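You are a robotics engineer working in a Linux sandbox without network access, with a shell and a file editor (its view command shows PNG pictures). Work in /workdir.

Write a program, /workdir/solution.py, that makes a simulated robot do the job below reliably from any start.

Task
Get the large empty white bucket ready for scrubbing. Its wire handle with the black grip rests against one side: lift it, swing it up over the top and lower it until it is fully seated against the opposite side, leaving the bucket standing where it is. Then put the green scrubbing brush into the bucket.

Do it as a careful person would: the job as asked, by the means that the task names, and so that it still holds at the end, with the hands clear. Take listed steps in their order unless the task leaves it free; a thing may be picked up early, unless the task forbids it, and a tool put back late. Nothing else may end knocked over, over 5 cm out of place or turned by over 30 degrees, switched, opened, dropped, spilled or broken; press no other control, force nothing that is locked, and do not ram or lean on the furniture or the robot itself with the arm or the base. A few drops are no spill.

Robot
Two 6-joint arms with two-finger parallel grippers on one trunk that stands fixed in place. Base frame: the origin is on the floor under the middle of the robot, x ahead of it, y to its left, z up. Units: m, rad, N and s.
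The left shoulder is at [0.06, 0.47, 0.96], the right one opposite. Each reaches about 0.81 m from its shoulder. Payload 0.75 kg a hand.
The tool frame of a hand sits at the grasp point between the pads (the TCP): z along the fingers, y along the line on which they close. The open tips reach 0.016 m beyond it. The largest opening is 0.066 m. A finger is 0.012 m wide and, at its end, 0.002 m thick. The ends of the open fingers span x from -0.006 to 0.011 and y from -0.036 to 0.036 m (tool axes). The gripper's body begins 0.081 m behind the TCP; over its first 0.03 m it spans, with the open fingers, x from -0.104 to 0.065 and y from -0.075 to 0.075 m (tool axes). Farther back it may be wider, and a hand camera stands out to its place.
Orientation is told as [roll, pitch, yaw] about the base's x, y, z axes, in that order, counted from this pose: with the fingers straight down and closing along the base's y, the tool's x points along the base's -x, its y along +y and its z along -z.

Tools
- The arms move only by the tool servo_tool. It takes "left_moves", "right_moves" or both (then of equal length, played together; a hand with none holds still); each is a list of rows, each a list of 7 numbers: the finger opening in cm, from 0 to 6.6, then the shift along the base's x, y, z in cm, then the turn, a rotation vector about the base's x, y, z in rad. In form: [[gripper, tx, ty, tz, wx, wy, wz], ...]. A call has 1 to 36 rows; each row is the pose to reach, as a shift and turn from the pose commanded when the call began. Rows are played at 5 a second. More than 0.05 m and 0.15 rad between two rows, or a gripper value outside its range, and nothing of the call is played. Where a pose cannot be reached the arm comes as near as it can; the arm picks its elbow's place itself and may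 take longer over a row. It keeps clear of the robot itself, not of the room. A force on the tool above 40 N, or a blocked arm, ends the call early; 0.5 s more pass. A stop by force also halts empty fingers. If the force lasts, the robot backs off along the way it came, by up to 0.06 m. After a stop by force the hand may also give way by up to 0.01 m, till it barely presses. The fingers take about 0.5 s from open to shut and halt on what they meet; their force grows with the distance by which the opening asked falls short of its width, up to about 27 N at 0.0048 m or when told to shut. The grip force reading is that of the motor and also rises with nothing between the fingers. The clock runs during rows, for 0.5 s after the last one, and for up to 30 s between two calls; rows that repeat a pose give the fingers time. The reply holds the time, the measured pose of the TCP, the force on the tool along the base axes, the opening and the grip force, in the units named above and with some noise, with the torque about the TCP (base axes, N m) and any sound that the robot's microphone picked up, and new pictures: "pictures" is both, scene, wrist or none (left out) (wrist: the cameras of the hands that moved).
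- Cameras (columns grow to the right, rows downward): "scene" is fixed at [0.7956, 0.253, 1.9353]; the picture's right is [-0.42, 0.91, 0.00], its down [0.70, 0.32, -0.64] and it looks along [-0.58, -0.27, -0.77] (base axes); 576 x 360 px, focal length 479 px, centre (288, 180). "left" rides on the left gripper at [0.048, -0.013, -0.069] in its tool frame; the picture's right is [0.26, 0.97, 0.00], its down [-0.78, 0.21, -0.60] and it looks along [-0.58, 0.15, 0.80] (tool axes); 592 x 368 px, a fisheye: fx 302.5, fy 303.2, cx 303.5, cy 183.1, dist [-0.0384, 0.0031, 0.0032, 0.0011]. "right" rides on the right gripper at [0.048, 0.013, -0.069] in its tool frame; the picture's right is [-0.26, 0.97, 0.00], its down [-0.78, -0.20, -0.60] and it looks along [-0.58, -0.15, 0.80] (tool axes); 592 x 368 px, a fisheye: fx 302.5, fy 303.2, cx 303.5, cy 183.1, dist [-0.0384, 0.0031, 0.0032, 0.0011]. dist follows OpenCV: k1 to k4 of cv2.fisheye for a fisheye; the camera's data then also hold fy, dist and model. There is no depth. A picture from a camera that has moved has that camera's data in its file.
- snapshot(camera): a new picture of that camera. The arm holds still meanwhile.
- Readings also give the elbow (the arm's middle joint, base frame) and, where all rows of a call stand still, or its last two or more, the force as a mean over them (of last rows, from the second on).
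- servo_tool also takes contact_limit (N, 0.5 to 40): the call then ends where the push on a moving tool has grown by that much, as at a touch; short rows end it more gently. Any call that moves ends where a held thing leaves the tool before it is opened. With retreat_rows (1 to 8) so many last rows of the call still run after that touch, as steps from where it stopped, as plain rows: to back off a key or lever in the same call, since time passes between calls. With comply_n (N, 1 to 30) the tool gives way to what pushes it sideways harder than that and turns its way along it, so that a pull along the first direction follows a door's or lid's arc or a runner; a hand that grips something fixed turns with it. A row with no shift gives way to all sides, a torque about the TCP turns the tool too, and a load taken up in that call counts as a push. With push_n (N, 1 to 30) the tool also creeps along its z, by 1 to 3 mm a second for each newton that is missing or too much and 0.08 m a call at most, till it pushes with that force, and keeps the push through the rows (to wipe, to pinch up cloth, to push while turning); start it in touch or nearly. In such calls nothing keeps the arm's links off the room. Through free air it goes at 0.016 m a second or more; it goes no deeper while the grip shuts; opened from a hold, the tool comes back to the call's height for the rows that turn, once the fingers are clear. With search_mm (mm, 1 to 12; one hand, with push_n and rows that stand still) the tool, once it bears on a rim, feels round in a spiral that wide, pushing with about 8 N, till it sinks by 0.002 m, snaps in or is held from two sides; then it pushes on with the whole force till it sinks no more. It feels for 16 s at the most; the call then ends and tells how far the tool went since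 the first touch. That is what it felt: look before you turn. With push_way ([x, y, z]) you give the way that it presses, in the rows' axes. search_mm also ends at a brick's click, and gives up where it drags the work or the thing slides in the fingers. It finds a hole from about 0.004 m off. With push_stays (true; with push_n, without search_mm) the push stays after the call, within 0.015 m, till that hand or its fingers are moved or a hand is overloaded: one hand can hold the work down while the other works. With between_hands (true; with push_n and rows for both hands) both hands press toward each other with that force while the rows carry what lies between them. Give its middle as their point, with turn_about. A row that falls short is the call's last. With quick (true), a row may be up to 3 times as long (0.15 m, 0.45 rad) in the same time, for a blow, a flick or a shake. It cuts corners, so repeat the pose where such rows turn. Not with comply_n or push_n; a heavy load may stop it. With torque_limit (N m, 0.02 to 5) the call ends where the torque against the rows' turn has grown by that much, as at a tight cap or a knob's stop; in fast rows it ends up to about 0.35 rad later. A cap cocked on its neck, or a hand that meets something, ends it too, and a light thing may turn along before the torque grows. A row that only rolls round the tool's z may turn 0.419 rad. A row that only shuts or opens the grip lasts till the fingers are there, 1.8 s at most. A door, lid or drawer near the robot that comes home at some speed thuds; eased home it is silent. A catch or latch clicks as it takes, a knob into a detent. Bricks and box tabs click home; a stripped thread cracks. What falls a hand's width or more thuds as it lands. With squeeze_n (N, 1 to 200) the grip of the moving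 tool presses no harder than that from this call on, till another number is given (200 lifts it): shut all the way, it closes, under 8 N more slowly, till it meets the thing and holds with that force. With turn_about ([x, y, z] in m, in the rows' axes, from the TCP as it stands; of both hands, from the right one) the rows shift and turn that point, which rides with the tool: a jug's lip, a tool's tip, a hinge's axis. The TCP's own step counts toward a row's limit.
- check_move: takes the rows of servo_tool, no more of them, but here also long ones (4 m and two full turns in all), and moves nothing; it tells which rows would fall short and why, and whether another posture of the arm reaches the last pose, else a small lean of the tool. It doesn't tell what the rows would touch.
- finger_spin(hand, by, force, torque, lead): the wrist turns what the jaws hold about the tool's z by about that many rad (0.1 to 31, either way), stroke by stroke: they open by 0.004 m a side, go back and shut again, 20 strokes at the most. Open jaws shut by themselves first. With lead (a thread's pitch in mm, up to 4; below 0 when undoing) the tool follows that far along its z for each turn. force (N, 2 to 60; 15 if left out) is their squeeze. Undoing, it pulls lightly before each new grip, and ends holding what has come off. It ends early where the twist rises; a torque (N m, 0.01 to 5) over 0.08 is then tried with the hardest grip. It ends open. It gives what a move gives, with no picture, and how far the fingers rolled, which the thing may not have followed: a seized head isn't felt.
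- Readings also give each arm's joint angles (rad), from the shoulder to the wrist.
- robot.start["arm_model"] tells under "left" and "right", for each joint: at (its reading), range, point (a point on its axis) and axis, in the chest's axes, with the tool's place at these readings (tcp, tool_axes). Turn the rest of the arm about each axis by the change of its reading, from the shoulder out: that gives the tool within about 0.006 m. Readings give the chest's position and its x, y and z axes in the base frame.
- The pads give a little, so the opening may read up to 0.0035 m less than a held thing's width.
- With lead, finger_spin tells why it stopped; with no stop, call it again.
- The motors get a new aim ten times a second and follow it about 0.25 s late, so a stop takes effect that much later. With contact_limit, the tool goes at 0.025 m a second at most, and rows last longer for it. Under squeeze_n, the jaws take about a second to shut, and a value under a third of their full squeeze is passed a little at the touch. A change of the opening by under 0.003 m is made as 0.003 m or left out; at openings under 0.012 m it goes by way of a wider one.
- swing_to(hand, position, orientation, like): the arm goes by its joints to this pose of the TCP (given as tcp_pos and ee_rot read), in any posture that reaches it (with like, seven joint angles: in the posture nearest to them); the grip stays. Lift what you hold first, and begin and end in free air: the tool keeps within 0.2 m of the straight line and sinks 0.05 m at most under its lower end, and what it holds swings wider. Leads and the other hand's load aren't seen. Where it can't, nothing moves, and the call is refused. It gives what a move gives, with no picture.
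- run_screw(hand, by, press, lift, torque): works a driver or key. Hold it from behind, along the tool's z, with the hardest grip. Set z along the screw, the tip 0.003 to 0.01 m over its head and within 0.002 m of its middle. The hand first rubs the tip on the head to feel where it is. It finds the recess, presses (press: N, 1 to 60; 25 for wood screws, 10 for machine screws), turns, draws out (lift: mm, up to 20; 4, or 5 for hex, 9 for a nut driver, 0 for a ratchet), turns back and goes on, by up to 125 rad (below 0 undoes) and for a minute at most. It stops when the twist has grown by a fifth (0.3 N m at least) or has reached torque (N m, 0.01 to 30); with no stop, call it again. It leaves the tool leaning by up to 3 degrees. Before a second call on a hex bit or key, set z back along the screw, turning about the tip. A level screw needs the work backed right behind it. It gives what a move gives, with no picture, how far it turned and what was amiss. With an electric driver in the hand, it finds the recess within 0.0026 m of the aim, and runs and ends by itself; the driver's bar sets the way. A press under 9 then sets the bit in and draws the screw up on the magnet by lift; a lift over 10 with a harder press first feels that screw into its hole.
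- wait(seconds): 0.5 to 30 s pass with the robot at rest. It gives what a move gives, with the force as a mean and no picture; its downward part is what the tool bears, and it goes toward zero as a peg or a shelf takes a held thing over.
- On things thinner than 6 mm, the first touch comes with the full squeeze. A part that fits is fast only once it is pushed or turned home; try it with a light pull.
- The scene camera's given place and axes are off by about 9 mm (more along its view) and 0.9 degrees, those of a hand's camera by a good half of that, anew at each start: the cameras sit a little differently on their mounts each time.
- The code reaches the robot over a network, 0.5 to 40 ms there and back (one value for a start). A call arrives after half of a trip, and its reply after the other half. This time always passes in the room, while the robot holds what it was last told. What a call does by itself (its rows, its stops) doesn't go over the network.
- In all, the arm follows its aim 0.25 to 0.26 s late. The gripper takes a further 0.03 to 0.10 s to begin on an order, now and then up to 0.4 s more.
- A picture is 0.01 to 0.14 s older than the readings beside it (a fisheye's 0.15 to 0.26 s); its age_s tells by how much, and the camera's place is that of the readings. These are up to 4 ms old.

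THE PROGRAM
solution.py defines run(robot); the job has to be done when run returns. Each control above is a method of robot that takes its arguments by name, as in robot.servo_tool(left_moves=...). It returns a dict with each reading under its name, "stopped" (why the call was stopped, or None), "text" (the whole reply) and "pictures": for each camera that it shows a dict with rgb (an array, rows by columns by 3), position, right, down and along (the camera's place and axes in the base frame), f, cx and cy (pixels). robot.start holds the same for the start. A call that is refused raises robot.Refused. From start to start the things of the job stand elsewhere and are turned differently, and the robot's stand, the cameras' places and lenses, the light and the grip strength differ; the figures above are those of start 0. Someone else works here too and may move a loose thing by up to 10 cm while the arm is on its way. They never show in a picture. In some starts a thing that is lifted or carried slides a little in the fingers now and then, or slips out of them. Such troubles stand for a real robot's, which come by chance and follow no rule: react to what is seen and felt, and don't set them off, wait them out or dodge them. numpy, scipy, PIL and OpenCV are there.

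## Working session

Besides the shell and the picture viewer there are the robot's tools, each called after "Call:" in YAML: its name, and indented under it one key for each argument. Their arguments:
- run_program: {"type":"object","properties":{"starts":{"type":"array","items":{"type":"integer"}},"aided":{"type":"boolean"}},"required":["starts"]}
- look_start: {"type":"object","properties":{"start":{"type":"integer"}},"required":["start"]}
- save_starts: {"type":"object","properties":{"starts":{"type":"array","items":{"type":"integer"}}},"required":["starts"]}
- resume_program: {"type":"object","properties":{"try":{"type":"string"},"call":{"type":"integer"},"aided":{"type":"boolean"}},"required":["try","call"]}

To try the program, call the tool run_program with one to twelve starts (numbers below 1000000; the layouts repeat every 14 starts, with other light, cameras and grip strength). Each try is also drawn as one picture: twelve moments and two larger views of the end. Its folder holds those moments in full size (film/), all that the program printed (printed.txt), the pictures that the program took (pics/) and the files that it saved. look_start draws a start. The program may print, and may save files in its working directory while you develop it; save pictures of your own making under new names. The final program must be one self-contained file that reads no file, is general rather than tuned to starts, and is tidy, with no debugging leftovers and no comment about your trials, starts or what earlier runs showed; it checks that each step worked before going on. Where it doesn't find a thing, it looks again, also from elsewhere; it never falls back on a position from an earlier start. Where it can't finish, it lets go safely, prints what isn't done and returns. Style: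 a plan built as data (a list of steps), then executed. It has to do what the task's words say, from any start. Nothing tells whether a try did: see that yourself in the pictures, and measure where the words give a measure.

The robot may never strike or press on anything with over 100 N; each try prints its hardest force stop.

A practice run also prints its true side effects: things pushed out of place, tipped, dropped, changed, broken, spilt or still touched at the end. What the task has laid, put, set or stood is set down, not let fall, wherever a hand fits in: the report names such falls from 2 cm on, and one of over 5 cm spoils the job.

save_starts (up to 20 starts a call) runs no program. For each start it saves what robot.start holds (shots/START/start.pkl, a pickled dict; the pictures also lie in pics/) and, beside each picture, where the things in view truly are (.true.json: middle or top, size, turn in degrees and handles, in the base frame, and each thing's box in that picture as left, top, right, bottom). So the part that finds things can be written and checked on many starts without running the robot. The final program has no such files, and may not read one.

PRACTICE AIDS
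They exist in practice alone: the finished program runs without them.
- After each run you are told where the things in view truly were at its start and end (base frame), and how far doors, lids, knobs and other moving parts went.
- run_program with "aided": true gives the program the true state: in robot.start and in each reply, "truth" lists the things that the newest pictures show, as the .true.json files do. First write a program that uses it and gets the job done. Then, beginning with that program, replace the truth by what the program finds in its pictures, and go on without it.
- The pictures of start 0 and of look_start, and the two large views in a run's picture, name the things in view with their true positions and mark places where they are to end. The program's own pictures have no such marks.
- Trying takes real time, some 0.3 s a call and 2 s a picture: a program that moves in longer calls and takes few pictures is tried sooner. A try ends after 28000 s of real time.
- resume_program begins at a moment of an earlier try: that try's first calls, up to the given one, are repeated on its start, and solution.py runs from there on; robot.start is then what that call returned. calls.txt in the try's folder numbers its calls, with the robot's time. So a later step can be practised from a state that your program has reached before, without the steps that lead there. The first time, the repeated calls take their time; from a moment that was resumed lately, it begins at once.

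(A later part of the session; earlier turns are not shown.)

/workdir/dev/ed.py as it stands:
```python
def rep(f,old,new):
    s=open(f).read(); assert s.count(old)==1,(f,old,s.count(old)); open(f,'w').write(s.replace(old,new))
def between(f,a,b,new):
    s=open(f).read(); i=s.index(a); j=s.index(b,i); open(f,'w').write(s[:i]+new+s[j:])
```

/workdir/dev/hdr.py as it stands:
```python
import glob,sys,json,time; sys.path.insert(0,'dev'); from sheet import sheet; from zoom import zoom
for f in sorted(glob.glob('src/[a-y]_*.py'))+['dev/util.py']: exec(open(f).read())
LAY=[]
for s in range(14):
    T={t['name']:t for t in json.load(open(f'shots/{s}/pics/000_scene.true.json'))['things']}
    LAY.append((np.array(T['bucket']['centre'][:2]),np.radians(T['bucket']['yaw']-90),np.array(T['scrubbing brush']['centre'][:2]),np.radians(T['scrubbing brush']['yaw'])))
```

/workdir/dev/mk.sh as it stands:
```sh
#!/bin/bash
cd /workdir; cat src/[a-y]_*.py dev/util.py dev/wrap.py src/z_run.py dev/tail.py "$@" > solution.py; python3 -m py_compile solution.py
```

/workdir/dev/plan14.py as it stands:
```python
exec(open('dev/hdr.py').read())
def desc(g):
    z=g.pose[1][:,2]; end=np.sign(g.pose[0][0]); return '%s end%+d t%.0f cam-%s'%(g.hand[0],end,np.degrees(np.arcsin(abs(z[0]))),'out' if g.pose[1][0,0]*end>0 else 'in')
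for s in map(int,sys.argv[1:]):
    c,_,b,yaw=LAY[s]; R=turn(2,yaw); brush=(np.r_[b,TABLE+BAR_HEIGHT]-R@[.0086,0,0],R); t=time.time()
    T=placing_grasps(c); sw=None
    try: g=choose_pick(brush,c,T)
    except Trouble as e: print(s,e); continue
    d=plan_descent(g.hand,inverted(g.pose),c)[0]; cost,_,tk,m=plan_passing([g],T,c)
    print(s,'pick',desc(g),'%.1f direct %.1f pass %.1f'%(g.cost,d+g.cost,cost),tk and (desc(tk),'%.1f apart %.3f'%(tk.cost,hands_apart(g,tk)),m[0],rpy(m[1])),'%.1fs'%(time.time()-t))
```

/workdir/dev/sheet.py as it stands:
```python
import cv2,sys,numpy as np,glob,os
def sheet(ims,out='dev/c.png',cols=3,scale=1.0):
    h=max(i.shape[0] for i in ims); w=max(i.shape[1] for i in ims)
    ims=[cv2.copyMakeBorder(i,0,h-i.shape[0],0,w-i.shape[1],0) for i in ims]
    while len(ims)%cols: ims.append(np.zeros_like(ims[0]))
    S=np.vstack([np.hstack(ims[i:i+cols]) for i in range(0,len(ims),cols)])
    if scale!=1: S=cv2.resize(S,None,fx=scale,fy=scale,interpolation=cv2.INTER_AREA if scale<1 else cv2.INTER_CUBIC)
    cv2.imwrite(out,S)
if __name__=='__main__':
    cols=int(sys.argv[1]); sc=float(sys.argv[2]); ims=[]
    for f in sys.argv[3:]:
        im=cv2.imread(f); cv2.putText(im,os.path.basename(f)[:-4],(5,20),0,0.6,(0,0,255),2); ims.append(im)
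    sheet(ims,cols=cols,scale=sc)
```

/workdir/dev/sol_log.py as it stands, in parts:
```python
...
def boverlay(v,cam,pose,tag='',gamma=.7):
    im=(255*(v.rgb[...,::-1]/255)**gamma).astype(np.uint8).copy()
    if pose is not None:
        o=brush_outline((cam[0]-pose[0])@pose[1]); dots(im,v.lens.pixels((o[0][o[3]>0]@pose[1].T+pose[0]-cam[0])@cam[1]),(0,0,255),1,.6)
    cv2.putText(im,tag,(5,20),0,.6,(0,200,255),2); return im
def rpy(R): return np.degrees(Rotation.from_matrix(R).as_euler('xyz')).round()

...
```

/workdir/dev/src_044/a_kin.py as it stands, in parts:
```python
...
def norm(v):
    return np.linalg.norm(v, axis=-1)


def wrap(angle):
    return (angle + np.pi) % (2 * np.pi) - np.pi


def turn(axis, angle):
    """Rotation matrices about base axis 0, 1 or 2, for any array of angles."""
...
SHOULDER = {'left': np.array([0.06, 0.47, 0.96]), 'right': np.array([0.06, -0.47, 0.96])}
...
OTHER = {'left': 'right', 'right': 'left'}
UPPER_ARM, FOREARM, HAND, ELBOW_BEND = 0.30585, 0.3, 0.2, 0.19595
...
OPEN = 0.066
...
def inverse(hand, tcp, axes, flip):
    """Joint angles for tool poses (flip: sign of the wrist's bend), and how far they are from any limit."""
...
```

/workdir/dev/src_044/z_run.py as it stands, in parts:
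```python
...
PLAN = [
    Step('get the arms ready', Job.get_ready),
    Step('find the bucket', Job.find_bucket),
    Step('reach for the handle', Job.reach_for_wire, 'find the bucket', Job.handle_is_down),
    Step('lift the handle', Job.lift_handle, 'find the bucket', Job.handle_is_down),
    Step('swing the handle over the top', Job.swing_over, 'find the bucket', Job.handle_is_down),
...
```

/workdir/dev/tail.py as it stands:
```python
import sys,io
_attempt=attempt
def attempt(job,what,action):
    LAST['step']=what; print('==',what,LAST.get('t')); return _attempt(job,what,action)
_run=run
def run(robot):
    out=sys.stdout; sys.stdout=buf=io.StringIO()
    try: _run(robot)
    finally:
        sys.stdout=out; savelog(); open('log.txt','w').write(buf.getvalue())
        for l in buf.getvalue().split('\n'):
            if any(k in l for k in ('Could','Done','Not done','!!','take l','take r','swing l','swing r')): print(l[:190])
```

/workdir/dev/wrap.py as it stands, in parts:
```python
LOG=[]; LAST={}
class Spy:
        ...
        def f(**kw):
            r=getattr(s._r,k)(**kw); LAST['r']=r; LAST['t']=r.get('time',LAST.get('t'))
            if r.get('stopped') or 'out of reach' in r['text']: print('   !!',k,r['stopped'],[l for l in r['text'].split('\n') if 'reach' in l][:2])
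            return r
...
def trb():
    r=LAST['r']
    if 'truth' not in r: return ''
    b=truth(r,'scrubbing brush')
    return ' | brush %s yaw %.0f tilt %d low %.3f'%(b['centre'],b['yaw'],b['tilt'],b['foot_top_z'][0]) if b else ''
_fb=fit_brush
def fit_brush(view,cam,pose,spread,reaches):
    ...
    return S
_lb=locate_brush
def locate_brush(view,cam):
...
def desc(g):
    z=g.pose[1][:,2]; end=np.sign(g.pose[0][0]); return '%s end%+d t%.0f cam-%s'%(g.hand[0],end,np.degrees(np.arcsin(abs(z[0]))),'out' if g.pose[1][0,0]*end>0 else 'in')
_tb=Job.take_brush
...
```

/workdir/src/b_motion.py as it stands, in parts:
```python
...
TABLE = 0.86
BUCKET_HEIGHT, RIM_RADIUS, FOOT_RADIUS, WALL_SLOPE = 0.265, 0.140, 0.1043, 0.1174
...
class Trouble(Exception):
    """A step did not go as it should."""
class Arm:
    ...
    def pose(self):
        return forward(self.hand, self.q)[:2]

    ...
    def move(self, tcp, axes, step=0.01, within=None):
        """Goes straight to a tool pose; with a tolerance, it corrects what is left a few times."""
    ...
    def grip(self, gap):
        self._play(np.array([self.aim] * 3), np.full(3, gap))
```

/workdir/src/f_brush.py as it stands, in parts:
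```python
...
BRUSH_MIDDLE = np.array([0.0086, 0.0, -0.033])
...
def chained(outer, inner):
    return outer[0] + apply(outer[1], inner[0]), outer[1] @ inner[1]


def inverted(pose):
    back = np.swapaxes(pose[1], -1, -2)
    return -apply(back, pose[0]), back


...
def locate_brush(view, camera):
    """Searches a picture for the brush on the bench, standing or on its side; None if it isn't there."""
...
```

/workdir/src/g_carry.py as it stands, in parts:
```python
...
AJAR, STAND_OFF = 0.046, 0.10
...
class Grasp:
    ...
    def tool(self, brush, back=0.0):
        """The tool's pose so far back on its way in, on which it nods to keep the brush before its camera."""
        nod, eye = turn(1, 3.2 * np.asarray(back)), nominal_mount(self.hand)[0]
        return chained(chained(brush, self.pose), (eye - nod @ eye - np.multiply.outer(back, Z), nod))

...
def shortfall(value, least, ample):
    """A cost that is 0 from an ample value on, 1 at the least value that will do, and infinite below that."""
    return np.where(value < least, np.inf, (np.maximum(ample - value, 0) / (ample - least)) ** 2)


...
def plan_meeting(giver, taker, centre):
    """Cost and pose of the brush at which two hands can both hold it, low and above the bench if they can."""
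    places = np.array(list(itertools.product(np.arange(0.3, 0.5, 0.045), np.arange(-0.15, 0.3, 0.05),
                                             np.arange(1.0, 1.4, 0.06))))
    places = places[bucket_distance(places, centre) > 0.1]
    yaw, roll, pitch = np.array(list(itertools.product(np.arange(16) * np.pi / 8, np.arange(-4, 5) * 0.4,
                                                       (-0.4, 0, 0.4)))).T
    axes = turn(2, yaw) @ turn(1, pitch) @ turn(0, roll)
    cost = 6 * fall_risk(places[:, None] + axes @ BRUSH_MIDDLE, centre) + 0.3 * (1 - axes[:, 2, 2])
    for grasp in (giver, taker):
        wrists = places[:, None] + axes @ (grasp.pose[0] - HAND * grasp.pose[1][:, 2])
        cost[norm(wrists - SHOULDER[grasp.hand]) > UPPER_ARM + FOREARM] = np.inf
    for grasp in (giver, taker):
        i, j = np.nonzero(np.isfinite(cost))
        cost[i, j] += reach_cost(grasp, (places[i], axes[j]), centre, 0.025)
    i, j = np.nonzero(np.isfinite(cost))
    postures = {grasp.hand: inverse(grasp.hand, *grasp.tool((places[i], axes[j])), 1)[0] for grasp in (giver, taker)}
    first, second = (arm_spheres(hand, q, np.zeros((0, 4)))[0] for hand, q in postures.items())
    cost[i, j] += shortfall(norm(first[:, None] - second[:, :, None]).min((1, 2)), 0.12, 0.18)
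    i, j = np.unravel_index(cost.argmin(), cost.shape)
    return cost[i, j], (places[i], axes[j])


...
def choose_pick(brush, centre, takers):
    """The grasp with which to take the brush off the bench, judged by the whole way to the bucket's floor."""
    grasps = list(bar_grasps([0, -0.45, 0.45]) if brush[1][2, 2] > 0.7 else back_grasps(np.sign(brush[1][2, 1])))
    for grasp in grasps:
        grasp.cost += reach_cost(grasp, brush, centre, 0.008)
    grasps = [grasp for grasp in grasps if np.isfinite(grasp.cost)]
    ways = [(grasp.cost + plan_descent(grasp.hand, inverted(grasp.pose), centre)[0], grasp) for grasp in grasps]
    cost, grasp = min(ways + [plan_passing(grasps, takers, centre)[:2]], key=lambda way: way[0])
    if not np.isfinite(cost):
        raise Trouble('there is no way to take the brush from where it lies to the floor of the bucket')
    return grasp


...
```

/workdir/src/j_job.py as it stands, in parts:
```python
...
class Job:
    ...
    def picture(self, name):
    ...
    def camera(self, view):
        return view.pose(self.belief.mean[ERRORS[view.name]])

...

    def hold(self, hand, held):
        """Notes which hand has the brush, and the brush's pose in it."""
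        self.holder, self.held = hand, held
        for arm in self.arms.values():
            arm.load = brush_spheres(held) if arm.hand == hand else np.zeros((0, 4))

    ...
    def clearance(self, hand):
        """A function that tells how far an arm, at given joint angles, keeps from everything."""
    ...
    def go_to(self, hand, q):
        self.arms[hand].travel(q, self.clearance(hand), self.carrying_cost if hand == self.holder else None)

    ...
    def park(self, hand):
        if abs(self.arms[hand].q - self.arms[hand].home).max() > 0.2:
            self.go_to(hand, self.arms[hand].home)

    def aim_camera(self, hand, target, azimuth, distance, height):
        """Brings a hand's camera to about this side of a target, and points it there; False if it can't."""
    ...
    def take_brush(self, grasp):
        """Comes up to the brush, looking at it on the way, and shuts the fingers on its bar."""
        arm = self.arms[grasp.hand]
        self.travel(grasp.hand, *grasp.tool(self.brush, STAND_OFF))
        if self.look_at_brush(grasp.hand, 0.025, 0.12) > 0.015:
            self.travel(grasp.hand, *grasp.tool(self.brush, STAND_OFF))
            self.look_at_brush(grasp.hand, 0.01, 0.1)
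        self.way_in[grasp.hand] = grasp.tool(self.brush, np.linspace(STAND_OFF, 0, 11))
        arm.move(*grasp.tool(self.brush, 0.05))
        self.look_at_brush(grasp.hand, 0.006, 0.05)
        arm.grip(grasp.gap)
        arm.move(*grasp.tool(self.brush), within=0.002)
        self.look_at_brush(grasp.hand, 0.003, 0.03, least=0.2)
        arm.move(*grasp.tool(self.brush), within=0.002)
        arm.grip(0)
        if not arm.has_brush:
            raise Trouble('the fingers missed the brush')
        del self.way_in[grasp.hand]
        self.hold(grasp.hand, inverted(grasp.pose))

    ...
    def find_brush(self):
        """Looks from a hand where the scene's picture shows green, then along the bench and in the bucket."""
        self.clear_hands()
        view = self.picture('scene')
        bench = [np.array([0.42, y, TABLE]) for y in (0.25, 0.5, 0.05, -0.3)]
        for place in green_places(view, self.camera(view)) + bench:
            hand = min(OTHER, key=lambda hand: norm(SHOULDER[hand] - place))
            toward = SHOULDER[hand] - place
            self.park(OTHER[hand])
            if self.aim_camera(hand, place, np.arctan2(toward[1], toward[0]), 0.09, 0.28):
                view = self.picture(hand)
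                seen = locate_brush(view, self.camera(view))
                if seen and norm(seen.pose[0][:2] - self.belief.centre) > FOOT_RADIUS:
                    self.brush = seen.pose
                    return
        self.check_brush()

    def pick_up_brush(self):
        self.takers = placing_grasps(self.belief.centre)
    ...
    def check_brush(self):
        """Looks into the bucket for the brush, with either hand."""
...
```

```bash
cd /workdir; cat > dev/t.py <<'E'
from ed import *
rep('src/g_carry.py','''    grasps = [grasp for grasp in grasps if np.isfinite(grasp.cost)]
    ways =''','''    grasps = sorted((grasp for grasp in grasps if np.isfinite(grasp.cost)), key=lambda grasp: grasp.cost)[:30]
    ways =''')
rep('dev/wrap.py',"""return '%s end%+d t%.0f cam-%s'%(g.hand[0],end,np.degrees(np.arcsin(abs(z[0]))),'out' if g.pose[1][0,0]*end>0 else 'in')""",
"""return '%s end%+d t%.0f cam-%s roll %.0f'%(g.hand[0],end,np.degrees(np.arcsin(abs(z[0]))),'out' if g.pose[1][0,0]*end>0 else 'in',np.degrees(np.arctan2(z[1],-z[2])))""")
between('dev/wrap.py','_fb=fit_brush','_lb=locate_brush','''def say(s,view,cam,pose,held,q,before):
    A=s.arms[view.name]; d=chained(inverted(before),pose); W=chained(A.pose,pose) if held else pose
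    cv2.imwrite('fit%02d.jpg'%(len(LOG)-1),boverlay(view,cam,pose,'        '+('held' if held else 'brush')))
    print('%2d %-5s q %.2f'%(len(LOG)-1,'held' if held else 'brush',q),view.name[0],'d',(d[0]*1000).round(),rpy(d[1]),'at',W[0]+W[1]@BRUSH_MIDDLE,rpy(W[1]),'gap %.4f'%A.opening,trb())
_fb=fit_brush
def fit_brush(*a):
    S=_fb(*a); LAST.setdefault('fits',[]).append(S); return S
_lhb=locate_held_brush
def locate_held_brush(view,held):
    S=_lhb(view,held); say(LAST['J'],view,view.mount,S.pose,True,S.quality,held); return S
_lab=Job.look_at_brush
def look_at_brush(s,hand,*a,**k):
    LAST['fits']=[]; before=s.brush
    try: return _lab(s,hand,*a,**k)
    finally:
        S=max(LAST['fits'],key=lambda f:f.support); say(s,LAST['v'],s.camera(LAST['v']),S.pose,False,S.quality,before)
Job.look_at_brush=look_at_brush
''')
E
python3 -c "
import sys; sys.path.insert(0,'dev'); exec(open('dev/t.py').read())"
cat > dev/lg.sh <<'E'
#!/bin/bash
sed -e 's/  */ /g' -e 's/\[ /[/g' -e 's/\. / /g' -e 's/\.\]/]/g' -e 's/array//g' /workdir/runs/$1/log.txt | cut -c1-165
E
cat > dev/x2.py <<'E'

del PLAN[2:6]; Job.handle_is_down=lambda s:True
DROPS=[0]
def pick_and_drop(s):
    Job.pick_up_brush(s)
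    if DROPS[0]>=2: return
    rng=np.random.default_rng(); c=s.belief.centre; g=Grasp(s.holder,inverted(s.held),AJAR); A=s.arms[s.holder]; cl=s.clearance(s.holder)
    top=abs(g.pose[1][2,2])>.3 and g.pose[0][2]>-.03
    for _ in range(3000):
        R=turn(2,rng.uniform(0,6.3))@turn(0,rng.choice([-1,1])*(1.2 if top else 1.7)); p=np.array([rng.uniform(c[0]-.04,.52),rng.uniform(c[1]+.22,min(c[1]+.45,.38)),TABLE+(.1 if top else .06)])
        q,room=inverse(g.hand,*g.tool((p-R@BRUSH_MIDDLE,R)),1)
        if room>.2 and cl(q)>.012: break
    else: return
    DROPS[0]+=1; s.go_to(g.hand,q); A.grip(OPEN); tcp,ax=A.pose; A.move(tcp-.05*ax[:,2]+.02*Z,ax); raise Trouble('INJECTED drop')
for st in PLAN:
    if st.what=='pick up the brush': st.action=pick_and_drop
E
dev/mk.sh dev/x2.py
```

```text
(no output)
```

Call:
run_program:
  starts: [5009,205,3014,202]
  aided: true

```text
start 5009: the program ran to its end; ended at 317 s after 176 calls; force stops 0; side effects: none; picture: runs/050_start5009/film.png
truly, at the start (base frame, m): bucket handle middle [0.251, -0.107, 1.098], turned to 93.0 degrees (shut 93.0, open -93.0); scrubbing brush middle [0.473, 0.309, 0.902], turned -29.0 degrees; bucket middle [0.381, -0.079, 0.992], turned -78.0 degrees; wooden spoon middle [0.505, 0.58, 0.868], turned 88.0 degrees; bench burner knob middle [0.632, 0.378, 0.923], turned to 0.0 degrees (shut 0.0, open 160.0)
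truly, at the end (base frame, m): bucket handle middle [0.251, -0.107, 1.098], turned to 93.0 degrees (shut 93.0, open -93.0); scrubbing brush middle [0.386, -0.07, 0.906], turned 54.0 degrees; bucket middle [0.381, -0.079, 0.992], turned -78.0 degrees; wooden spoon middle [0.505, 0.58, 0.868], turned 88.0 degrees; bench burner knob middle [0.632, 0.378, 0.923], turned to 0.0 degrees (shut 0.0, open 160.0); bench burner spark button middle [0.634, 0.27, 0.923], slid to -0.0 (shut 0.0, open 0.006)
truly, parts that move: bucket handle turns from 93 (shut) to -93 (open) degrees: 93 at the start, 93 to 93 on the way, 93 at the end; bench burner knob turns from 0 (shut) to 160 (open) degrees: 0 at the start, 0 to 0 on the way, 0 at the end; bench burner spark button slides from 0 (shut) to 6 (open) mm: -0 at the start, -0 to -0 on the way, -0 at the end
   take l end-1 t58 cam-in roll 0
Could not pick up the brush: INJECTED drop.
   take l end-1 t58 cam-in roll 0
   !! servo_tool stopped in row 17 (left hand): the held thing left the tool; the commanded pose is now the measured one []
Could not pick up the brush: the left arm fell short (stopped in row 17 (left hand): the held thing left the tool; the commanded pose is now the measured one).
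   take l end+1 t58 cam-in roll 0
   !! servo_tool stopped in row 5 (left hand): the held thing left the tool; the commanded pose is now the measured one []
Could not pick up the brush: the left arm fell short (stopped in row 5 (left hand): the held thing left the tool; the commanded pose is now the measured one).
   take l end+1 t58 cam-out roll 0
   take r end-1 t30 cam-out roll 0
Done: the handle is seated on the other side and the brush is in the bucket.

start 205: the program ran to its end; ended at 257 s after 141 calls; force stops 0; side effects: none; picture: runs/050_start205/film.png
truly, at the start (base frame, m): bucket handle middle [0.442, 0.078, 1.098], turned to 93.0 degrees (shut 93.0, open -93.0); scrubbing brush middle [0.494, 0.234, 0.902], turned -69.0 degrees; bucket middle [0.49, -0.046, 0.992], turned -159.0 degrees; wooden spoon middle [0.55, 0.58, 0.868], turned 88.0 degrees
truly, at the end (base frame, m): bucket handle middle [0.442, 0.078, 1.098], turned to 93.0 degrees (shut 93.0, open -93.0); scrubbing brush middle [0.489, -0.05, 0.906], turned 48.0 degrees; bucket middle [0.49, -0.046, 0.992], turned -159.0 degrees; wooden spoon middle [0.55, 0.58, 0.868], turned 88.0 degrees
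truly, parts that move: bucket handle turns from 93 (shut) to -93 (open) degrees: 93 at the start, 93 to 93 on the way, 93 at the end; bench burner spark button slides from 0 (shut) to 6 (open) mm: -0 at the start, -0 to -0 on the way, -0 at the end; bench burner knob turns from 0 (shut) to 160 (open) degrees: 0 at the start, 0 to 0 on the way, 0 at the end
   take l end-1 t15 cam-in roll 0
Could not pick up the brush: INJECTED drop.
   take l end+1 t45 cam-out roll 0
Could not pick up the brush: INJECTED drop.
   take l end+1 t30 cam-in roll 0
   take r end-1 t45 cam-out roll 0
Done: the handle is seated on the other side and the brush is in the bucket.

start 3014: the program ran to its end; ended at 310 s after 171 calls; force stops 2, the hardest at 40 N; side effects: none; picture: runs/050_start3014/film.png
truly, at the start (base frame, m): bucket handle middle [0.425, 0.021, 1.098], turned to 93.0 degrees (shut 93.0, open -93.0); scrubbing brush middle [0.391, 0.277, 0.902], turned 71.0 degrees; bucket middle [0.482, -0.099, 0.992], turned -155.0 degrees
truly, at the end (base frame, m): bucket handle middle [0.425, 0.021, 1.098], turned to 93.0 degrees (shut 93.0, open -93.0); scrubbing brush middle [0.482, -0.099, 0.906], turned 38.0 degrees; bucket middle [0.482, -0.099, 0.992], turned -155.0 degrees; wooden spoon middle [0.645, 0.507, 0.868], turned 88.0 degrees
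truly, parts that move: bucket handle turns from 93 (shut) to -93 (open) degrees: 93 at the start, 93 to 93 on the way, 93 at the end; bench burner knob turns from 0 (shut) to 160 (open) degrees: 0 at the start, 0 to 0 on the way, 0 at the end; bench burner spark button slides from 0 (shut) to 6 (open) mm: -0 at the start, -0 to -0 on the way, -0 at the end
   take l end+1 t45 cam-in roll 0
Could not pick up the brush: INJECTED drop.
   take l end+1 t58 cam-in roll 0
Could not pick up the brush: INJECTED drop.
   take l end+1 t58 cam-in roll 0
   take r end-1 t30 cam-out roll 0
   !! servo_tool stopped in row 4 (right hand): the force on the tool passed its limit at 40 N (the readings are from after the stop); the commanded pose is now the measured one []
Could not bring the brush over the bucket: the right arm fell short (stopped in row 4 (right hand): the force on the tool passed its limit at 40 N (the readings are from after the stop); the
   !! servo_tool stopped in row 5 (right hand): the force on the tool passed its limit at 40 N (the readings are from after the stop); the commanded pose is now the measured one []
Could not find the bucket: the right arm fell short (stopped in row 5 (right hand): the force on the tool passed its limit at 40 N (the readings are from after the stop); the commanded pose 
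Done: the handle is seated on the other side and the brush is in the bucket.

start 202: the program ran to its end; ended at 227 s after 116 calls; force stops 0; side effects: none; picture: runs/050_start202/film.png
truly, at the start (base frame, m): bucket handle middle [0.309, -0.046, 1.098], turned to 93.0 degrees (shut 93.0, open -93.0); scrubbing brush middle [0.38, 0.24, 0.902], turned 156.0 degrees; bucket middle [0.438, -0.015, 0.992], turned -77.0 degrees; wooden spoon middle [0.469, 0.63, 0.868], turned 88.0 degrees; bench burner knob middle [0.632, 0.428, 0.923], turned to 0.0 degrees (shut 0.0, open 160.0); bench burner spark button middle [0.634, 0.32, 0.923], slid to -0.0 (shut 0.0, open 0.006)
truly, at the end (base frame, m): bucket handle middle [0.309, -0.046, 1.098], turned to 93.0 degrees (shut 93.0, open -93.0); scrubbing brush middle [0.429, -0.013, 0.906], turned -49.0 degrees; bucket middle [0.438, -0.015, 0.992], turned -77.0 degrees; bench burner knob middle [0.632, 0.428, 0.923], turned to 0.0 degrees (shut 0.0, open 160.0); bench burner spark button middle [0.634, 0.32, 0.923], slid to -0.0 (shut 0.0, open 0.006)
truly, parts that move: bucket handle turns from 93 (shut) to -93 (open) degrees: 93 at the start, 93 to 93 on the way, 93 at the end; bench burner knob turns from 0 (shut) to 160 (open) degrees: 0 at the start, 0 to 0 on the way, 0 at the end; bench burner spark button slides from 0 (shut) to 6 (open) mm: -0 at the start, -0 to -0 on the way, -0 at the end
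   take l end+1 t30 cam-in roll 0
Could not pick up the brush: INJECTED drop.
   take l end+1 t30 cam-in roll 0
Could not pick up the brush: INJECTED drop.
   take l end-1 t45 cam-out roll 0
Done: the handle is seated on the other side and the brush is in the bucket.
```

```bash
cd /workdir; cat > dev/t.py <<'E'
from ed import *
rep('src/g_carry.py','''        cost[norm(wrists - SHOULDER[grasp.hand]) > UPPER_ARM + FOREARM] = np.inf
''','''        cost += shortfall(UPPER_ARM + FOREARM - norm(wrists - SHOULDER[grasp.hand]), 0.021, 0.04)
''')
rep('src/g_carry.py','np.arange(-0.15, 0.3, 0.05),','np.arange(-0.14, 0.28, 0.035),')
rep('dev/x2.py','(1.2 if top else 1.7)','(2.0 if top else 1.8)')
rep('dev/x2.py','(.1 if top else .06)','(rng.uniform(.09,.15) if top else .055)')
rep('dev/plan14.py',"m[0],rpy(m[1])))","m[0],rpy(m[1]),'bend %.2f'%(inverse(tk.hand,*tk.tool(m),1)[0][2]-ELBOW_BEND)))") if 0 else None
s=open('dev/plan14.py').read().replace("m[0],rpy(m[1]))","m[0],rpy(m[1]),'bend %.2f'%(inverse(tk.hand,*tk.tool(m),1)[0][2]-ELBOW_BEND))"); open('dev/plan14.py','w').write(s)
E
python3 -c "
import sys; sys.path.insert(0,'dev'); exec(open('dev/t.py').read())"
python3 dev/plan14.py 0 1 2 3 4 5 6 > /tmp/a.txt & python3 dev/plan14.py 7 8 9 10 11 12 13 > /tmp/b.txt; wait; cat /tmp/a.txt /tmp/b.txt | sed -e 's/array//g'
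```

```text
0 pick l end-1 t58 cam-in 0.8 direct inf pass 3.3 ('r end+1 t15 cam-out', '1.2 apart 0.016', ([0.39 , 0.105, 1.   ]), ([  46.,   23., -113.]), 'bend 0.83') 7.9s
1 pick l end-1 t58 cam-in 0.5 direct inf pass 3.2 ('r end+1 t15 cam-out', '1.2 apart 0.016', ([0.39, 0.14, 1.  ]), ([ 69.,   0., -90.]), 'bend 0.73') 7.4s
2 pick l end-1 t0 cam-in 0.1 direct 2.6 pass 8.4 ('r end+1 t58 cam-out', '5.5 apart 0.015', ([0.39, 0.07, 1.24]), ([  46.,    0., -113.]), 'bend 0.79') 17.0s
3 pick l end-1 t45 cam-in 0.3 direct inf pass 4.7 ('r end+1 t30 cam-out', '2.7 apart 0.028', ([0.345, 0.175, 1.   ]), ([  46.,   23., -113.]), 'bend 0.75') 7.7s
4 pick l end+1 t45 cam-in 0.2 direct inf pass 4.7 ('r end-1 t30 cam-out', '2.7 apart 0.028', ([0.39 , 0.175, 1.   ]), ([-46., -23.,  68.]), 'bend 0.65') 7.5s
5 pick l end+1 t58 cam-in 0.6 direct inf pass 4.7 ('r end-1 t15 cam-out', '1.9 apart 0.016', ([0.345, 0.14 , 1.   ]), ([-69.,   0.,  90.]), 'bend 0.82') 7.8s
6 pick l end+1 t30 cam-in 0.3 direct 7.1 pass 6.5 ('r end-1 t45 cam-out', '3.6 apart 0.027', ([0.3 , 0.21, 1.  ]), ([-46., -23.,  68.]), 'bend 0.85') 13.6s
7 pick l end+1 t45 cam-in 0.3 direct inf pass 4.5 ('r end-1 t30 cam-out', '2.4 apart 0.028', ([0.345, 0.175, 1.   ]), ([-46., -23.,  68.]), 'bend 0.75') 7.8s
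8 pick l end-1 t58 cam-in 0.9 direct inf pass 5.4 ('r end+1 t30 cam-out', '2.8 apart 0.027', ([0.39, 0.21, 1.  ]), ([ 69.,  23., -90.]), 'bend 0.69') 7.8s
9 pick l end-1 t30 cam-in 0.2 direct inf pass 8.2 ('r end+1 t58 cam-out', '6.0 apart 0.026', ([0.39, 0.21, 1.  ]), ([  69.,    0., -113.]), 'bend 0.70') 8.1s
10 pick l end-1 t0 cam-in 0.0 direct 5.6 pass 7.9 ('r end+1 t58 cam-out', '5.2 apart 0.015', ([0.39, 0.07, 1.24]), ([  46.,    0., -113.]), 'bend 0.79') 15.7s
11 pick l end-1 t58 cam-in 0.9 direct 7.6 pass 4.6 ('r end+1 t30 cam-out', '1.9 apart 0.027', ([0.3  , 0.175, 1.   ]), ([  46.,   23., -113.]), 'bend 0.81') 13.0s
12 pick l end+1 t45 cam-in 0.2 direct inf pass 4.7 ('r end-1 t30 cam-out', '2.7 apart 0.028', ([0.39 , 0.175, 1.   ]), ([-46., -23.,  68.]), 'bend 0.65') 8.0s
13 pick l end+1 t15 cam-in 0.1 direct 6.0 pass 7.8 ('r end-1 t58 cam-out', '5.1 apart 0.028', ([0.3 , 0.21, 1.  ]), ([-23., -23.,  45.]), 'bend 0.77') 14.5s
```

```bash
cd /workdir; dev/mk.sh dev/x2.py
```

```text
(no output)
```

Call:
run_program:
  starts: [3017,205,3014,202]
  aided: true

```text
start 3017: the program ran to its end; ended at 276 s after 149 calls; force stops 0; side effects: none; picture: runs/051_start3017/film.png
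truly, at the start (base frame, m): bucket handle middle [0.379, 0.036, 1.098], turned to 93.0 degrees (shut 93.0, open -93.0); scrubbing brush middle [0.368, 0.398, 0.902], turned -157.0 degrees; bucket middle [0.445, -0.079, 0.992], turned -150.0 degrees; wooden spoon middle [0.516, 0.58, 0.868], turned 88.0 degrees; bench burner knob middle [0.632, 0.378, 0.923], turned to 0.0 degrees (shut 0.0, open 160.0)
truly, at the end (base frame, m): bucket handle middle [0.379, 0.036, 1.098], turned to 93.0 degrees (shut 93.0, open -93.0); scrubbing brush middle [0.456, -0.071, 0.906], turned 47.0 degrees; bucket middle [0.445, -0.079, 0.992], turned -150.0 degrees; wooden spoon middle [0.516, 0.58, 0.868], turned 88.0 degrees; bench burner knob middle [0.632, 0.378, 0.923], turned to 0.0 degrees (shut 0.0, open 160.0)
truly, parts that move: bucket handle turns from 93 (shut) to -93 (open) degrees: 93 at the start, 93 to 93 on the way, 93 at the end; bench burner knob turns from 0 (shut) to 160 (open) degrees: 0 at the start, 0 to 0 on the way, 0 at the end; bench burner spark button slides from 0 (shut) to 6 (open) mm: -0 at the start, -0 to -0 on the way, -0 at the end
   take l end+1 t45 cam-in roll 0
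Could not pick up the brush: INJECTED drop.
   take l end+1 t15 cam-in roll -90
Could not pick up the brush: INJECTED drop.
   take l end+1 t30 cam-out roll -90
   take r end-1 t30 cam-out roll 0
Done: the handle is seated on the other side and the brush is in the bucket.

start 205: the program ran to its end; ended at 272 s after 146 calls; force stops 0; side effects: none; picture: runs/051_start205/film.png
truly, at the start (base frame, m): bucket handle middle [0.442, 0.078, 1.098], turned to 93.0 degrees (shut 93.0, open -93.0); scrubbing brush middle [0.494, 0.234, 0.902], turned -69.0 degrees; bucket middle [0.49, -0.046, 0.992], turned -159.0 degrees; wooden spoon middle [0.55, 0.58, 0.868], turned 88.0 degrees
truly, at the end (base frame, m): bucket handle middle [0.442, 0.078, 1.098], turned to 93.0 degrees (shut 93.0, open -93.0); scrubbing brush middle [0.489, -0.051, 0.906], turned 45.0 degrees; bucket middle [0.49, -0.046, 0.992], turned -159.0 degrees
truly, parts that move: bucket handle turns from 93 (shut) to -93 (open) degrees: 93 at the start, 93 to 93 on the way, 93 at the end; bench burner spark button slides from 0 (shut) to 6 (open) mm: -0 at the start, -0 to -0 on the way, -0 at the end; bench burner knob turns from 0 (shut) to 160 (open) degrees: 0 at the start, 0 to 0 on the way, 0 at the end
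   take l end-1 t30 cam-in roll 0
Could not pick up the brush: INJECTED drop.
   !! servo_tool None ["left hand out of reach, approached as far as the arm can: row 5 (row 5: the arm would meet the robot's body; short by 0.009 m and 0.0 rad)"]
Could not back off: the left arm fell short (it was not stopped).
   take l end+1 t30 cam-in roll 90
Could not pick up the brush: INJECTED drop.
   take l end+1 t30 cam-out roll -90
   take r end-1 t45 cam-out roll 0
Done: the handle is seated on the other side and the brush is in the bucket.

start 3014: the program ran to its end; ended at 354 s after 214 calls; force stops 0; side effects: brush on the floor; picture: runs/051_start3014/film.png
truly, at the start (base frame, m): bucket handle middle [0.425, 0.021, 1.098], turned to 93.0 degrees (shut 93.0, open -93.0); scrubbing brush middle [0.391, 0.277, 0.902], turned 71.0 degrees; bucket middle [0.482, -0.099, 0.992], turned -155.0 degrees
truly, at the end (base frame, m): bucket handle middle [0.425, 0.021, 1.098], turned to 93.0 degrees (shut 93.0, open -93.0); bucket middle [0.482, -0.099, 0.992], turned -155.0 degrees; wooden spoon middle [0.645, 0.507, 0.868], turned 88.0 degrees
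truly, parts that move: bucket handle turns from 93 (shut) to -93 (open) degrees: 93 at the start, 93 to 93 on the way, 93 at the end; bench burner knob turns from 0 (shut) to 160 (open) degrees: 0 at the start, 0 to 0 on the way, 0 at the end; bench burner spark button slides from 0 (shut) to 6 (open) mm: -0 at the start, -0 to -0 on the way, -0 at the end
   take l end+1 t45 cam-in roll 0
Could not pick up the brush: INJECTED drop.
Could not find the brush: the brush is not to be seen in the bucket.
Could not find the brush: the brush is not to be seen in the bucket.
Could not find the brush: the brush is not to be seen in the bucket.
Could not find the brush: the brush is not to be seen in the bucket.
Could not find the brush: the brush is not to be seen in the bucket.
Could not find the brush: the brush is not to be seen in the bucket.
Could not find the brush: the brush is not to be seen in the bucket.
Not done: find the brush; pick up the brush; get the brush into the better hand; bring the brush over the bucket; set the brush down in the bucket; see the brush in the bucket; take the hand

start 202: the program ran to its end; ended at 391 s after 211 calls; force stops 0; side effects: brush is still touched; brush was dropped, not set down; scrubbing brush was let fall 17 cm into its place; picture: runs/051_start202/film.png
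truly, at the start (base frame, m): bucket handle middle [0.309, -0.046, 1.098], turned to 93.0 degrees (shut 93.0, open -93.0); scrubbing brush middle [0.38, 0.24, 0.902], turned 156.0 degrees; bucket middle [0.438, -0.015, 0.992], turned -77.0 degrees; wooden spoon middle [0.469, 0.63, 0.868], turned 88.0 degrees; bench burner knob middle [0.632, 0.428, 0.923], turned to 0.0 degrees (shut 0.0, open 160.0); bench burner spark button middle [0.634, 0.32, 0.923], slid to -0.0 (shut 0.0, open 0.006)
truly, at the end (base frame, m): bucket handle middle [0.309, -0.046, 1.098], turned to 93.0 degrees (shut 93.0, open -93.0); scrubbing brush middle [0.196, 0.358, 0.822], turned -93.0 degrees; bucket middle [0.438, -0.015, 0.992], turned -77.0 degrees; wooden spoon middle [0.469, 0.63, 0.868], turned 88.0 degrees; bench burner knob middle [0.632, 0.428, 0.923], turned to 0.0 degrees (shut 0.0, open 160.0); bench burner spark button middle [0.634, 0.32, 0.923], slid to -0.0 (shut 0.0, open 0.006)
truly, parts that move: bucket handle turns from 93 (shut) to -93 (open) degrees: 93 at the start, 93 to 93 on the way, 93 at the end; bench burner knob turns from 0 (shut) to 160 (open) degrees: 0 at the start, 0 to 0 on the way, 0 at the end; bench burner spark button slides from 0 (shut) to 6 (open) mm: -0 at the start, -0 to -0 on the way, -0 at the end
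   take l end+1 t30 cam-in roll 0
Could not pick up the brush: INJECTED drop.
Could not find the brush: the brush is not to be seen in the bucket.
Could not find the brush: the brush is not to be seen in the bucket.
Could not find the brush: the brush is not to be seen in the bucket.
Could not find the brush: the brush is not to be seen in the bucket.
Could not find the brush: the brush is not to be seen in the bucket.
Could not find the brush: the brush is not to be seen in the bucket.
Could not find the brush: the brush is not to be seen in the bucket.
Not done: find the brush; pick up the brush; get the brush into the better hand; bring the brush over the bucket; set the brush down in the bucket; see the brush in the bucket; take the hand
```

```bash
cd /workdir; for r in 3017 205; do dev/lg.sh 051_start$r | sed -n '/INJECTED/,/bring the brush/p' | grep -v hyp; done; python3 dev/sheet.py 4 0.8 runs/051_start3017/fit{11,12,13,14,15,16,18,19,20,21,22,23,24,25,26,27}.jpg
```

```text
Could not pick up the brush: INJECTED drop.
== back off 78.5
== find the brush 80.0
11 locate ('q 0.55', ([0.462, 0.154, 0.873]), ([100., 3., 130])) | brush [0.468, 0.156, 0.886] yaw 130 tilt 106 low 0.839
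== pick up the brush 94.0
 take l end+1 t15 cam-in roll -90
12 brush q 0.45 l d [-5 10 -5] [2 1 6] at [0.463 0.148 0.886] [102 -3 130] gap 0.0660 | brush [0.468, 0.156, 0.886] yaw 130 tilt 106 low 0.839
13 brush q 0.37 l d [6 -3 2] [-2 0 -0] at [0.46 0.153 0.881] [100 -3 130] gap 0.0660 | brush [0.468, 0.156, 0.886] yaw 130 tilt 106 low 0.839
14 brush q 0.52 l d [1 5 0] [1 0 0] at [0.461 0.154 0.887] [101 -3 130] gap 0.0619 | brush [0.468, 0.156, 0.886] yaw 130 tilt 106 low 0.839
15 held q 0.55 l d [1 -0 3] [-1 0 -0] at [0.464 0.159 0.933] [100 -3 130] gap 0.0360 | brush [0.47, 0.159, 0.933] yaw 130 tilt 106 low 0.886
Could not pick up the brush: INJECTED drop.
== back off 142.9
== find the brush 144.4
17 locate ('q 0.57', ([0.53 , 0.166, 0.873]), ([100., 4., 165])) | brush [0.535, 0.171, 0.886] yaw 164 tilt 106 low 0.839
== pick up the brush 157.1
 take l end+1 t30 cam-out roll -90
18 brush q 0.46 l d [-4 14 -2] [5 1 8] at [0.534 0.166 0.891] [105 -4 164] gap 0.0660 | brush [0.535, 0.171, 0.886] yaw 164 tilt 106 low 0.839
19 brush q 0.52 l d [-2 -3 1] [-2 -1 -2] at [0.535 0.166 0.886] [102 -2 163] gap 0.0660 | brush [0.535, 0.171, 0.886] yaw 164 tilt 106 low 0.839
20 brush q 0.52 l d [0 1 -0] [2 -2 -0] at [0.534 0.167 0.889] [104 -1 162] gap 0.0619 | brush [0.535, 0.171, 0.886] yaw 164 tilt 106 low 0.839
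21 held q 0.45 l d [-0 1 3] [-0 1 2] at [0.535 0.166 0.941] [104 -4 162] gap 0.0355 | brush [0.537, 0.173, 0.937] yaw 163 tilt 106 low 0.890
== get the brush into the better hand 180.3
22 held q 0.58 l d [2 1 -2] [2 1 -0] at [0.365 0.157 0.975] [25 -22 0] gap 0.0355 | brush [0.372, 0.164, 0.968] yaw 1 tilt 32 low 0.890
23 brush q 0.57 r d [3 4 1] [0 1 -0] at [0.364 0.156 0.977] [23 -22 0] gap 0.0660 | brush [0.37, 0.158, 0.968] yaw 1 tilt 32 low 0.889
 take r end-1 t30 cam-out roll 0
24 brush q 0.55 r d [-0 -2 -2] [0 -1 0] at [0.368 0.151 0.973] [23 -24 -0] gap 0.0660 | brush [0.374, 0.153, 0.965] yaw 1 tilt 32 low 0.885
25 brush q 0.50 r d [-1 0 1] [-0 -0 -0] at [0.368 0.151 0.973] [23 -24 -0] gap 0.0660 | brush [0.374, 0.153, 0.965] yaw 1 tilt 32 low 0.886
26 brush q 0.32 r d [1 0 -0] [-1 0 0] at [0.368 0.151 0.973] [22 -24 -0] gap 0.0559 | brush [0.374, 0.152, 0.965] yaw 1 tilt 32 low 0.885
27 held q 0.52 r d [2 -1 -2] [2 3 -0] at [0.367 0.154 0.967] [24 -21 1] gap 0.0235 | brush [0.374, 0.154, 0.963] yaw 1 tilt 32 low 0.884
== bring the brush over the bucket 227.9
Could not pick up the brush: INJECTED drop.
== back off 79.9
 !! servo_tool None ["left hand out of reach, approached as far as the arm can: row 5 (row 5: the arm would meet the robot's body; short by 0.009 m and 0.0 rad)"]
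Could not back off: the left arm fell short (it was not stopped).
== find the brush 83.0
11 locate ('q 0.49', ([0.399, 0.511, 0.869]), ([-101., -5., -79])) | brush [0.395, 0.509, 0.886] yaw 107 tilt 106 low 0.839
== pick up the brush 98.0
 take l end+1 t30 cam-in roll 90
12 brush q 0.45 l d [2 -4 -10] [3 -8 7] at [0.393 0.504 0.872] [-98 3 -72] gap 0.0660 | brush [0.395, 0.509, 0.886] yaw 107 tilt 106 low 0.839
13 brush q 0.37 l d [0 -6 1] [-3 4 -4] at [0.394 0.506 0.88 ] [-101 -2 -76] gap 0.0660 | brush [0.395, 0.509, 0.886] yaw 107 tilt 106 low 0.839
14 brush q 0.38 l d [1 -0 2] [1 2 -2] at [0.396 0.506 0.88 ] [-100 -4 -77] gap 0.0619 | brush [0.395, 0.509, 0.886] yaw 107 tilt 106 low 0.839
15 held q 0.57 l d [3 -8 3] [-6 9 -4] at [0.401 0.509 0.941] [-105 -10 -85] gap 0.0364 | brush [0.406, 0.51, 0.936] yaw 104 tilt 106 low 0.890
Could not pick up the brush: INJECTED drop.
== back off 139.0
== find the brush 140.5
17 locate ('q 0.52', ([0.473, 0.278, 0.877]), ([104., -3., -65])) | brush [0.478, 0.274, 0.886] yaw -65 tilt 106 low 0.839
== pick up the brush 150.2
 take l end+1 t30 cam-out roll -90
18 brush q 0.41 l d [1 13 -2] [1 1 0] at [0.472 0.278 0.89 ] [105 -4 -64] gap 0.0660 | brush [0.478, 0.274, 0.886] yaw -65 tilt 106 low 0.839
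19 brush q 0.44 l d [1 0 -1] [1 0 0] at [0.473 0.278 0.891] [105 -4 -64] gap 0.0660 | brush [0.478, 0.274, 0.886] yaw -65 tilt 106 low 0.839
20 brush q 0.71 l d [0 -0 0] [1 -1 -1] at [0.473 0.277 0.891] [106 -3 -64] gap 0.0619 | brush [0.478, 0.274, 0.886] yaw -65 tilt 106 low 0.839
21 held q 0.74 l d [-0 -0 2] [0 -1 -1] at [0.472 0.276 0.942] [107 -3 -65] gap 0.0354 | brush [0.478, 0.272, 0.936] yaw -65 tilt 106 low 0.889
== get the brush into the better hand 176.5
22 held q 0.75 l d [0 -0 0] [-0 -0 -0] at [0.357 0.196 0.974] [23 -23 22] gap 0.0354 | brush [0.361, 0.198, 0.965] yaw 23 tilt 32 low 0.886
23 brush q 0.46 r d [17 -10 -2] [1 0 -0] at [0.377 0.194 0.977] [24 -23 22] gap 0.0660 | brush [0.364, 0.196, 0.968] yaw 24 tilt 32 low 0.890
 take r end-1 t45 cam-out roll 0
24 brush q 0.55 r d [-1 1 0] [-1 -0 0] at [0.358 0.195 0.975] [23 -23 22] gap 0.0660 | brush [0.345, 0.197, 0.966] yaw 24 tilt 32 low 0.888
25 brush q 0.46 r d [0 1 1] [1 0 -0] at [0.357 0.196 0.976] [24 -23 22] gap 0.0660 | brush [0.345, 0.197, 0.966] yaw 24 tilt 32 low 0.888
26 brush q 0.30 r d [1 1 2] [1 -0 0] at [0.357 0.197 0.979] [25 -23 22] gap 0.0559 | brush [0.344, 0.197, 0.966] yaw 24 tilt 32 low 0.888
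27 held q 0.47 r d [-1 -0 -3] [0 0 1] at [0.356 0.195 0.979] [25 -23 23] gap 0.0252 | brush [0.344, 0.195, 0.968] yaw 24 tilt 32 low 0.890
== bring the brush over the bucket 221.2[ WARN:0@0.019] global loadsave.cpp:275 findDecoder imread_('runs/051_start3017/fit16.jpg'): can't open/read file: check file path/integrity
Traceback (most recent call last):
  File "/workdir/dev/sheet.py", line 13, in <module>
    sheet(ims,cols=cols,scale=sc)
    ~~~~~^^^^^^^^^^^^^^^^^^^^^^^^
  File "/workdir/dev/sheet.py", line 3, in sheet
    h=max(i.shape[0] for i in ims); w=max(i.shape[1] for i in ims)
  File "/workdir/dev/sheet.py", line 3, in <genexpr>
    h=max(i.shape[0] for i in ims); w=max(i.shape[1] for i in ims)
          ^^^^^^^
AttributeError: 'NoneType' object has no attribute 'shape'
```

```bash
cd /workdir; python3 dev/sheet.py 4 0.8 runs/051_start3017/fit{11,12,13,14}.jpg runs/051_start205/fit{11,12,13,14,15,17,18,19}.jpg runs/051_start3017/fit{22,24,26,27}.jpg
```

```text
(no output)
```

View /workdir/dev/c.png

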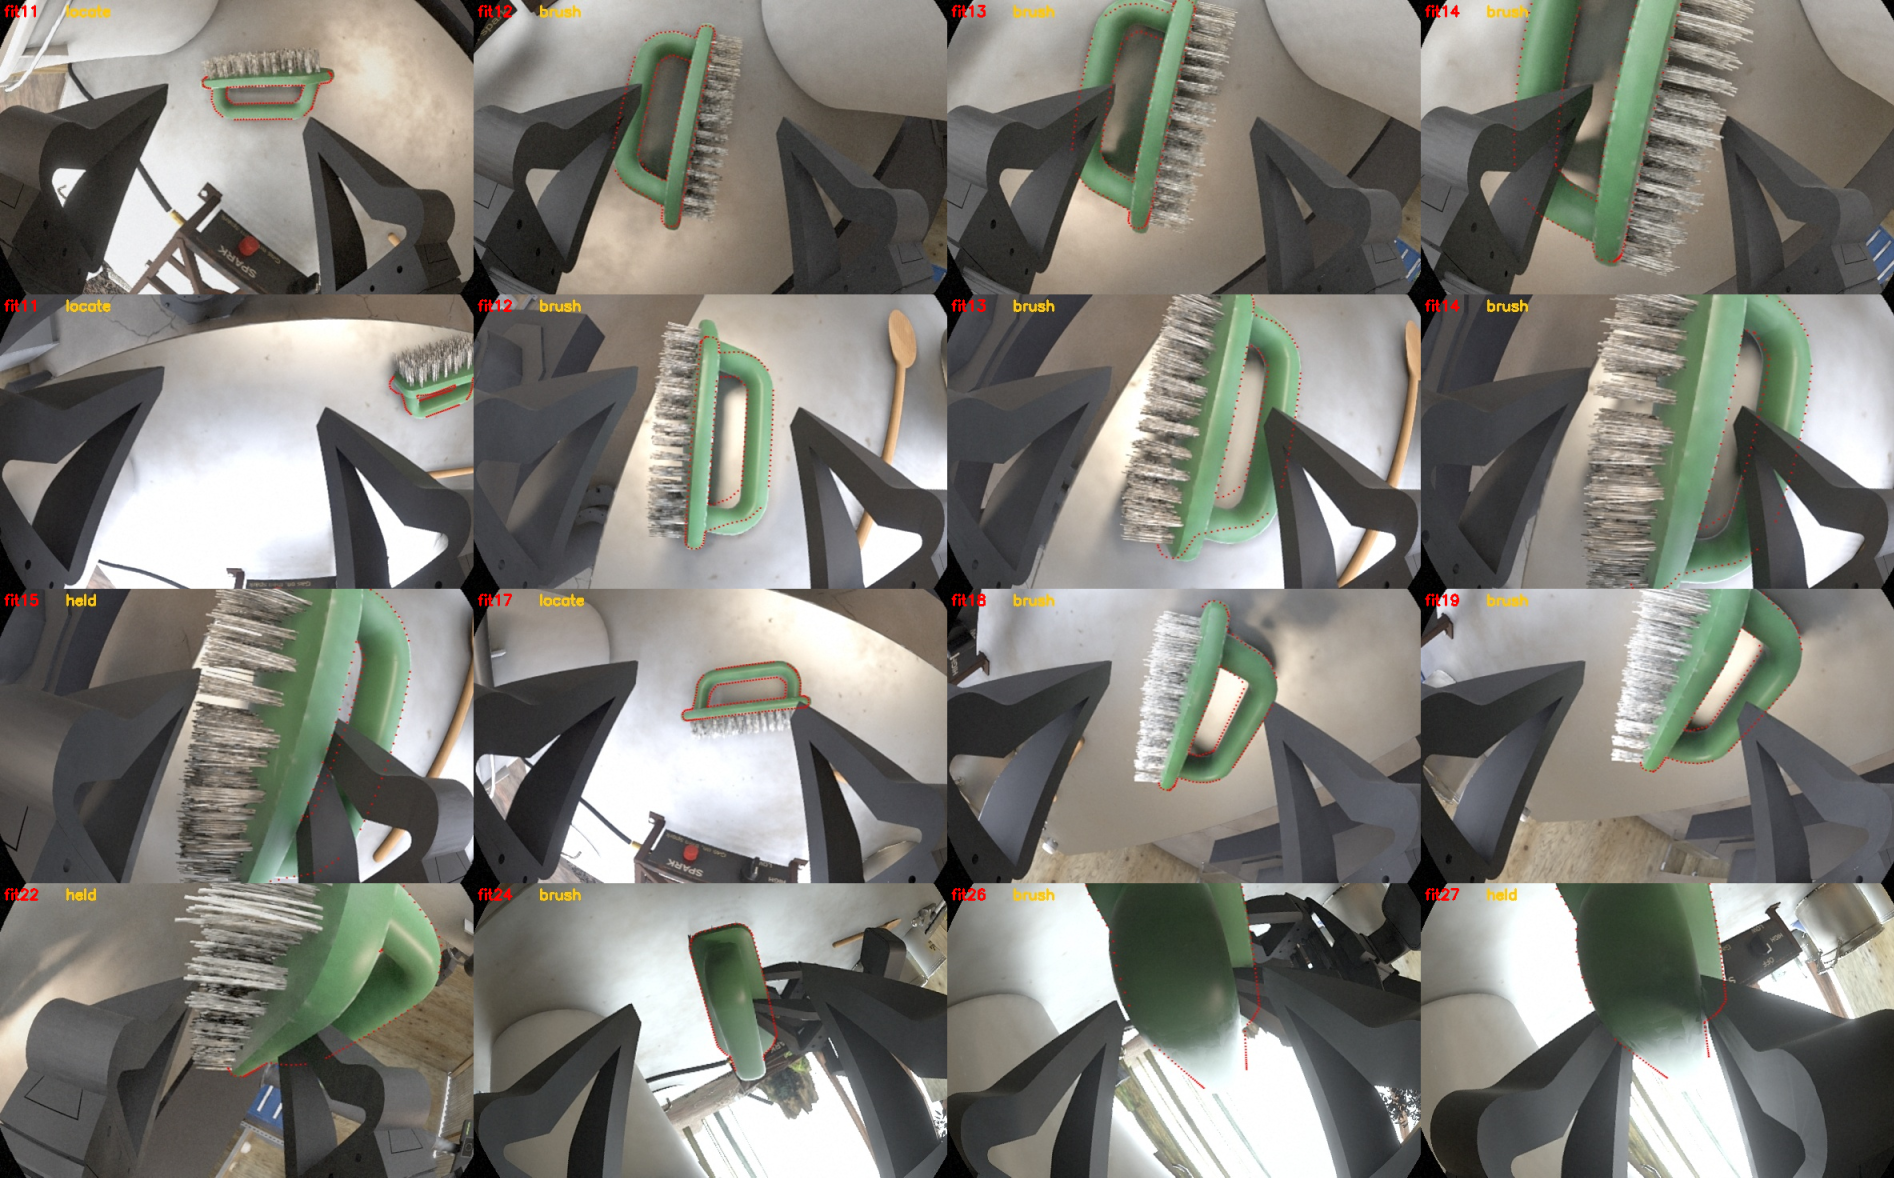

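```bash
cd /workdir; cat > dev/t.py <<'E'
from ed import *
between('src/j_job.py','''            hand = min(OTHER, key=lambda hand: norm(SHOULDER[hand] - place))''','''        self.check_brush()

    def pick_up''','''            brush = self.search_for_brush(place)
            if brush and norm(brush[0] - place) > 0.12:
                brush = self.search_for_brush(brush[0]) or brush
            if brush:
                self.brush = brush
                return
''')
rep('src/j_job.py','''    def hold(self, hand, held):''','''    def search_for_brush(self, place):
        """Looks down on a place from the nearer hand; the brush's pose if it lies there, outside the bucket."""
        hand = min(OTHER, key=lambda hand: norm(SHOULDER[hand] - place))
        toward = SHOULDER[hand] - place
        self.park(OTHER[hand])
        if not self.aim_camera(hand, place, np.arctan2(toward[1], toward[0]), 0.09, 0.28):
            return None
        view = self.picture(hand)
        seen = locate_brush(view, self.camera(view))
        return seen.pose if seen and norm(seen.pose[0][:2] - self.belief.centre) > FOOT_RADIUS else None

    def hold(self, hand, held):''')
rep('src/j_job.py',"and shuts the fingers on its bar.","and shuts the fingers on it.")
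E
python3 -c "
import sys; sys.path.insert(0,'dev'); exec(open('dev/t.py').read())"
cat > dev/x3.py <<'E'

del PLAN[2:6]; Job.handle_is_down=lambda s:True
_bg=bar_grasps
def bar_grasps(rolls): return _bg(rolls[1:] or rolls)
E
dev/mk.sh dev/x3.py
```

```text
(no output)
```

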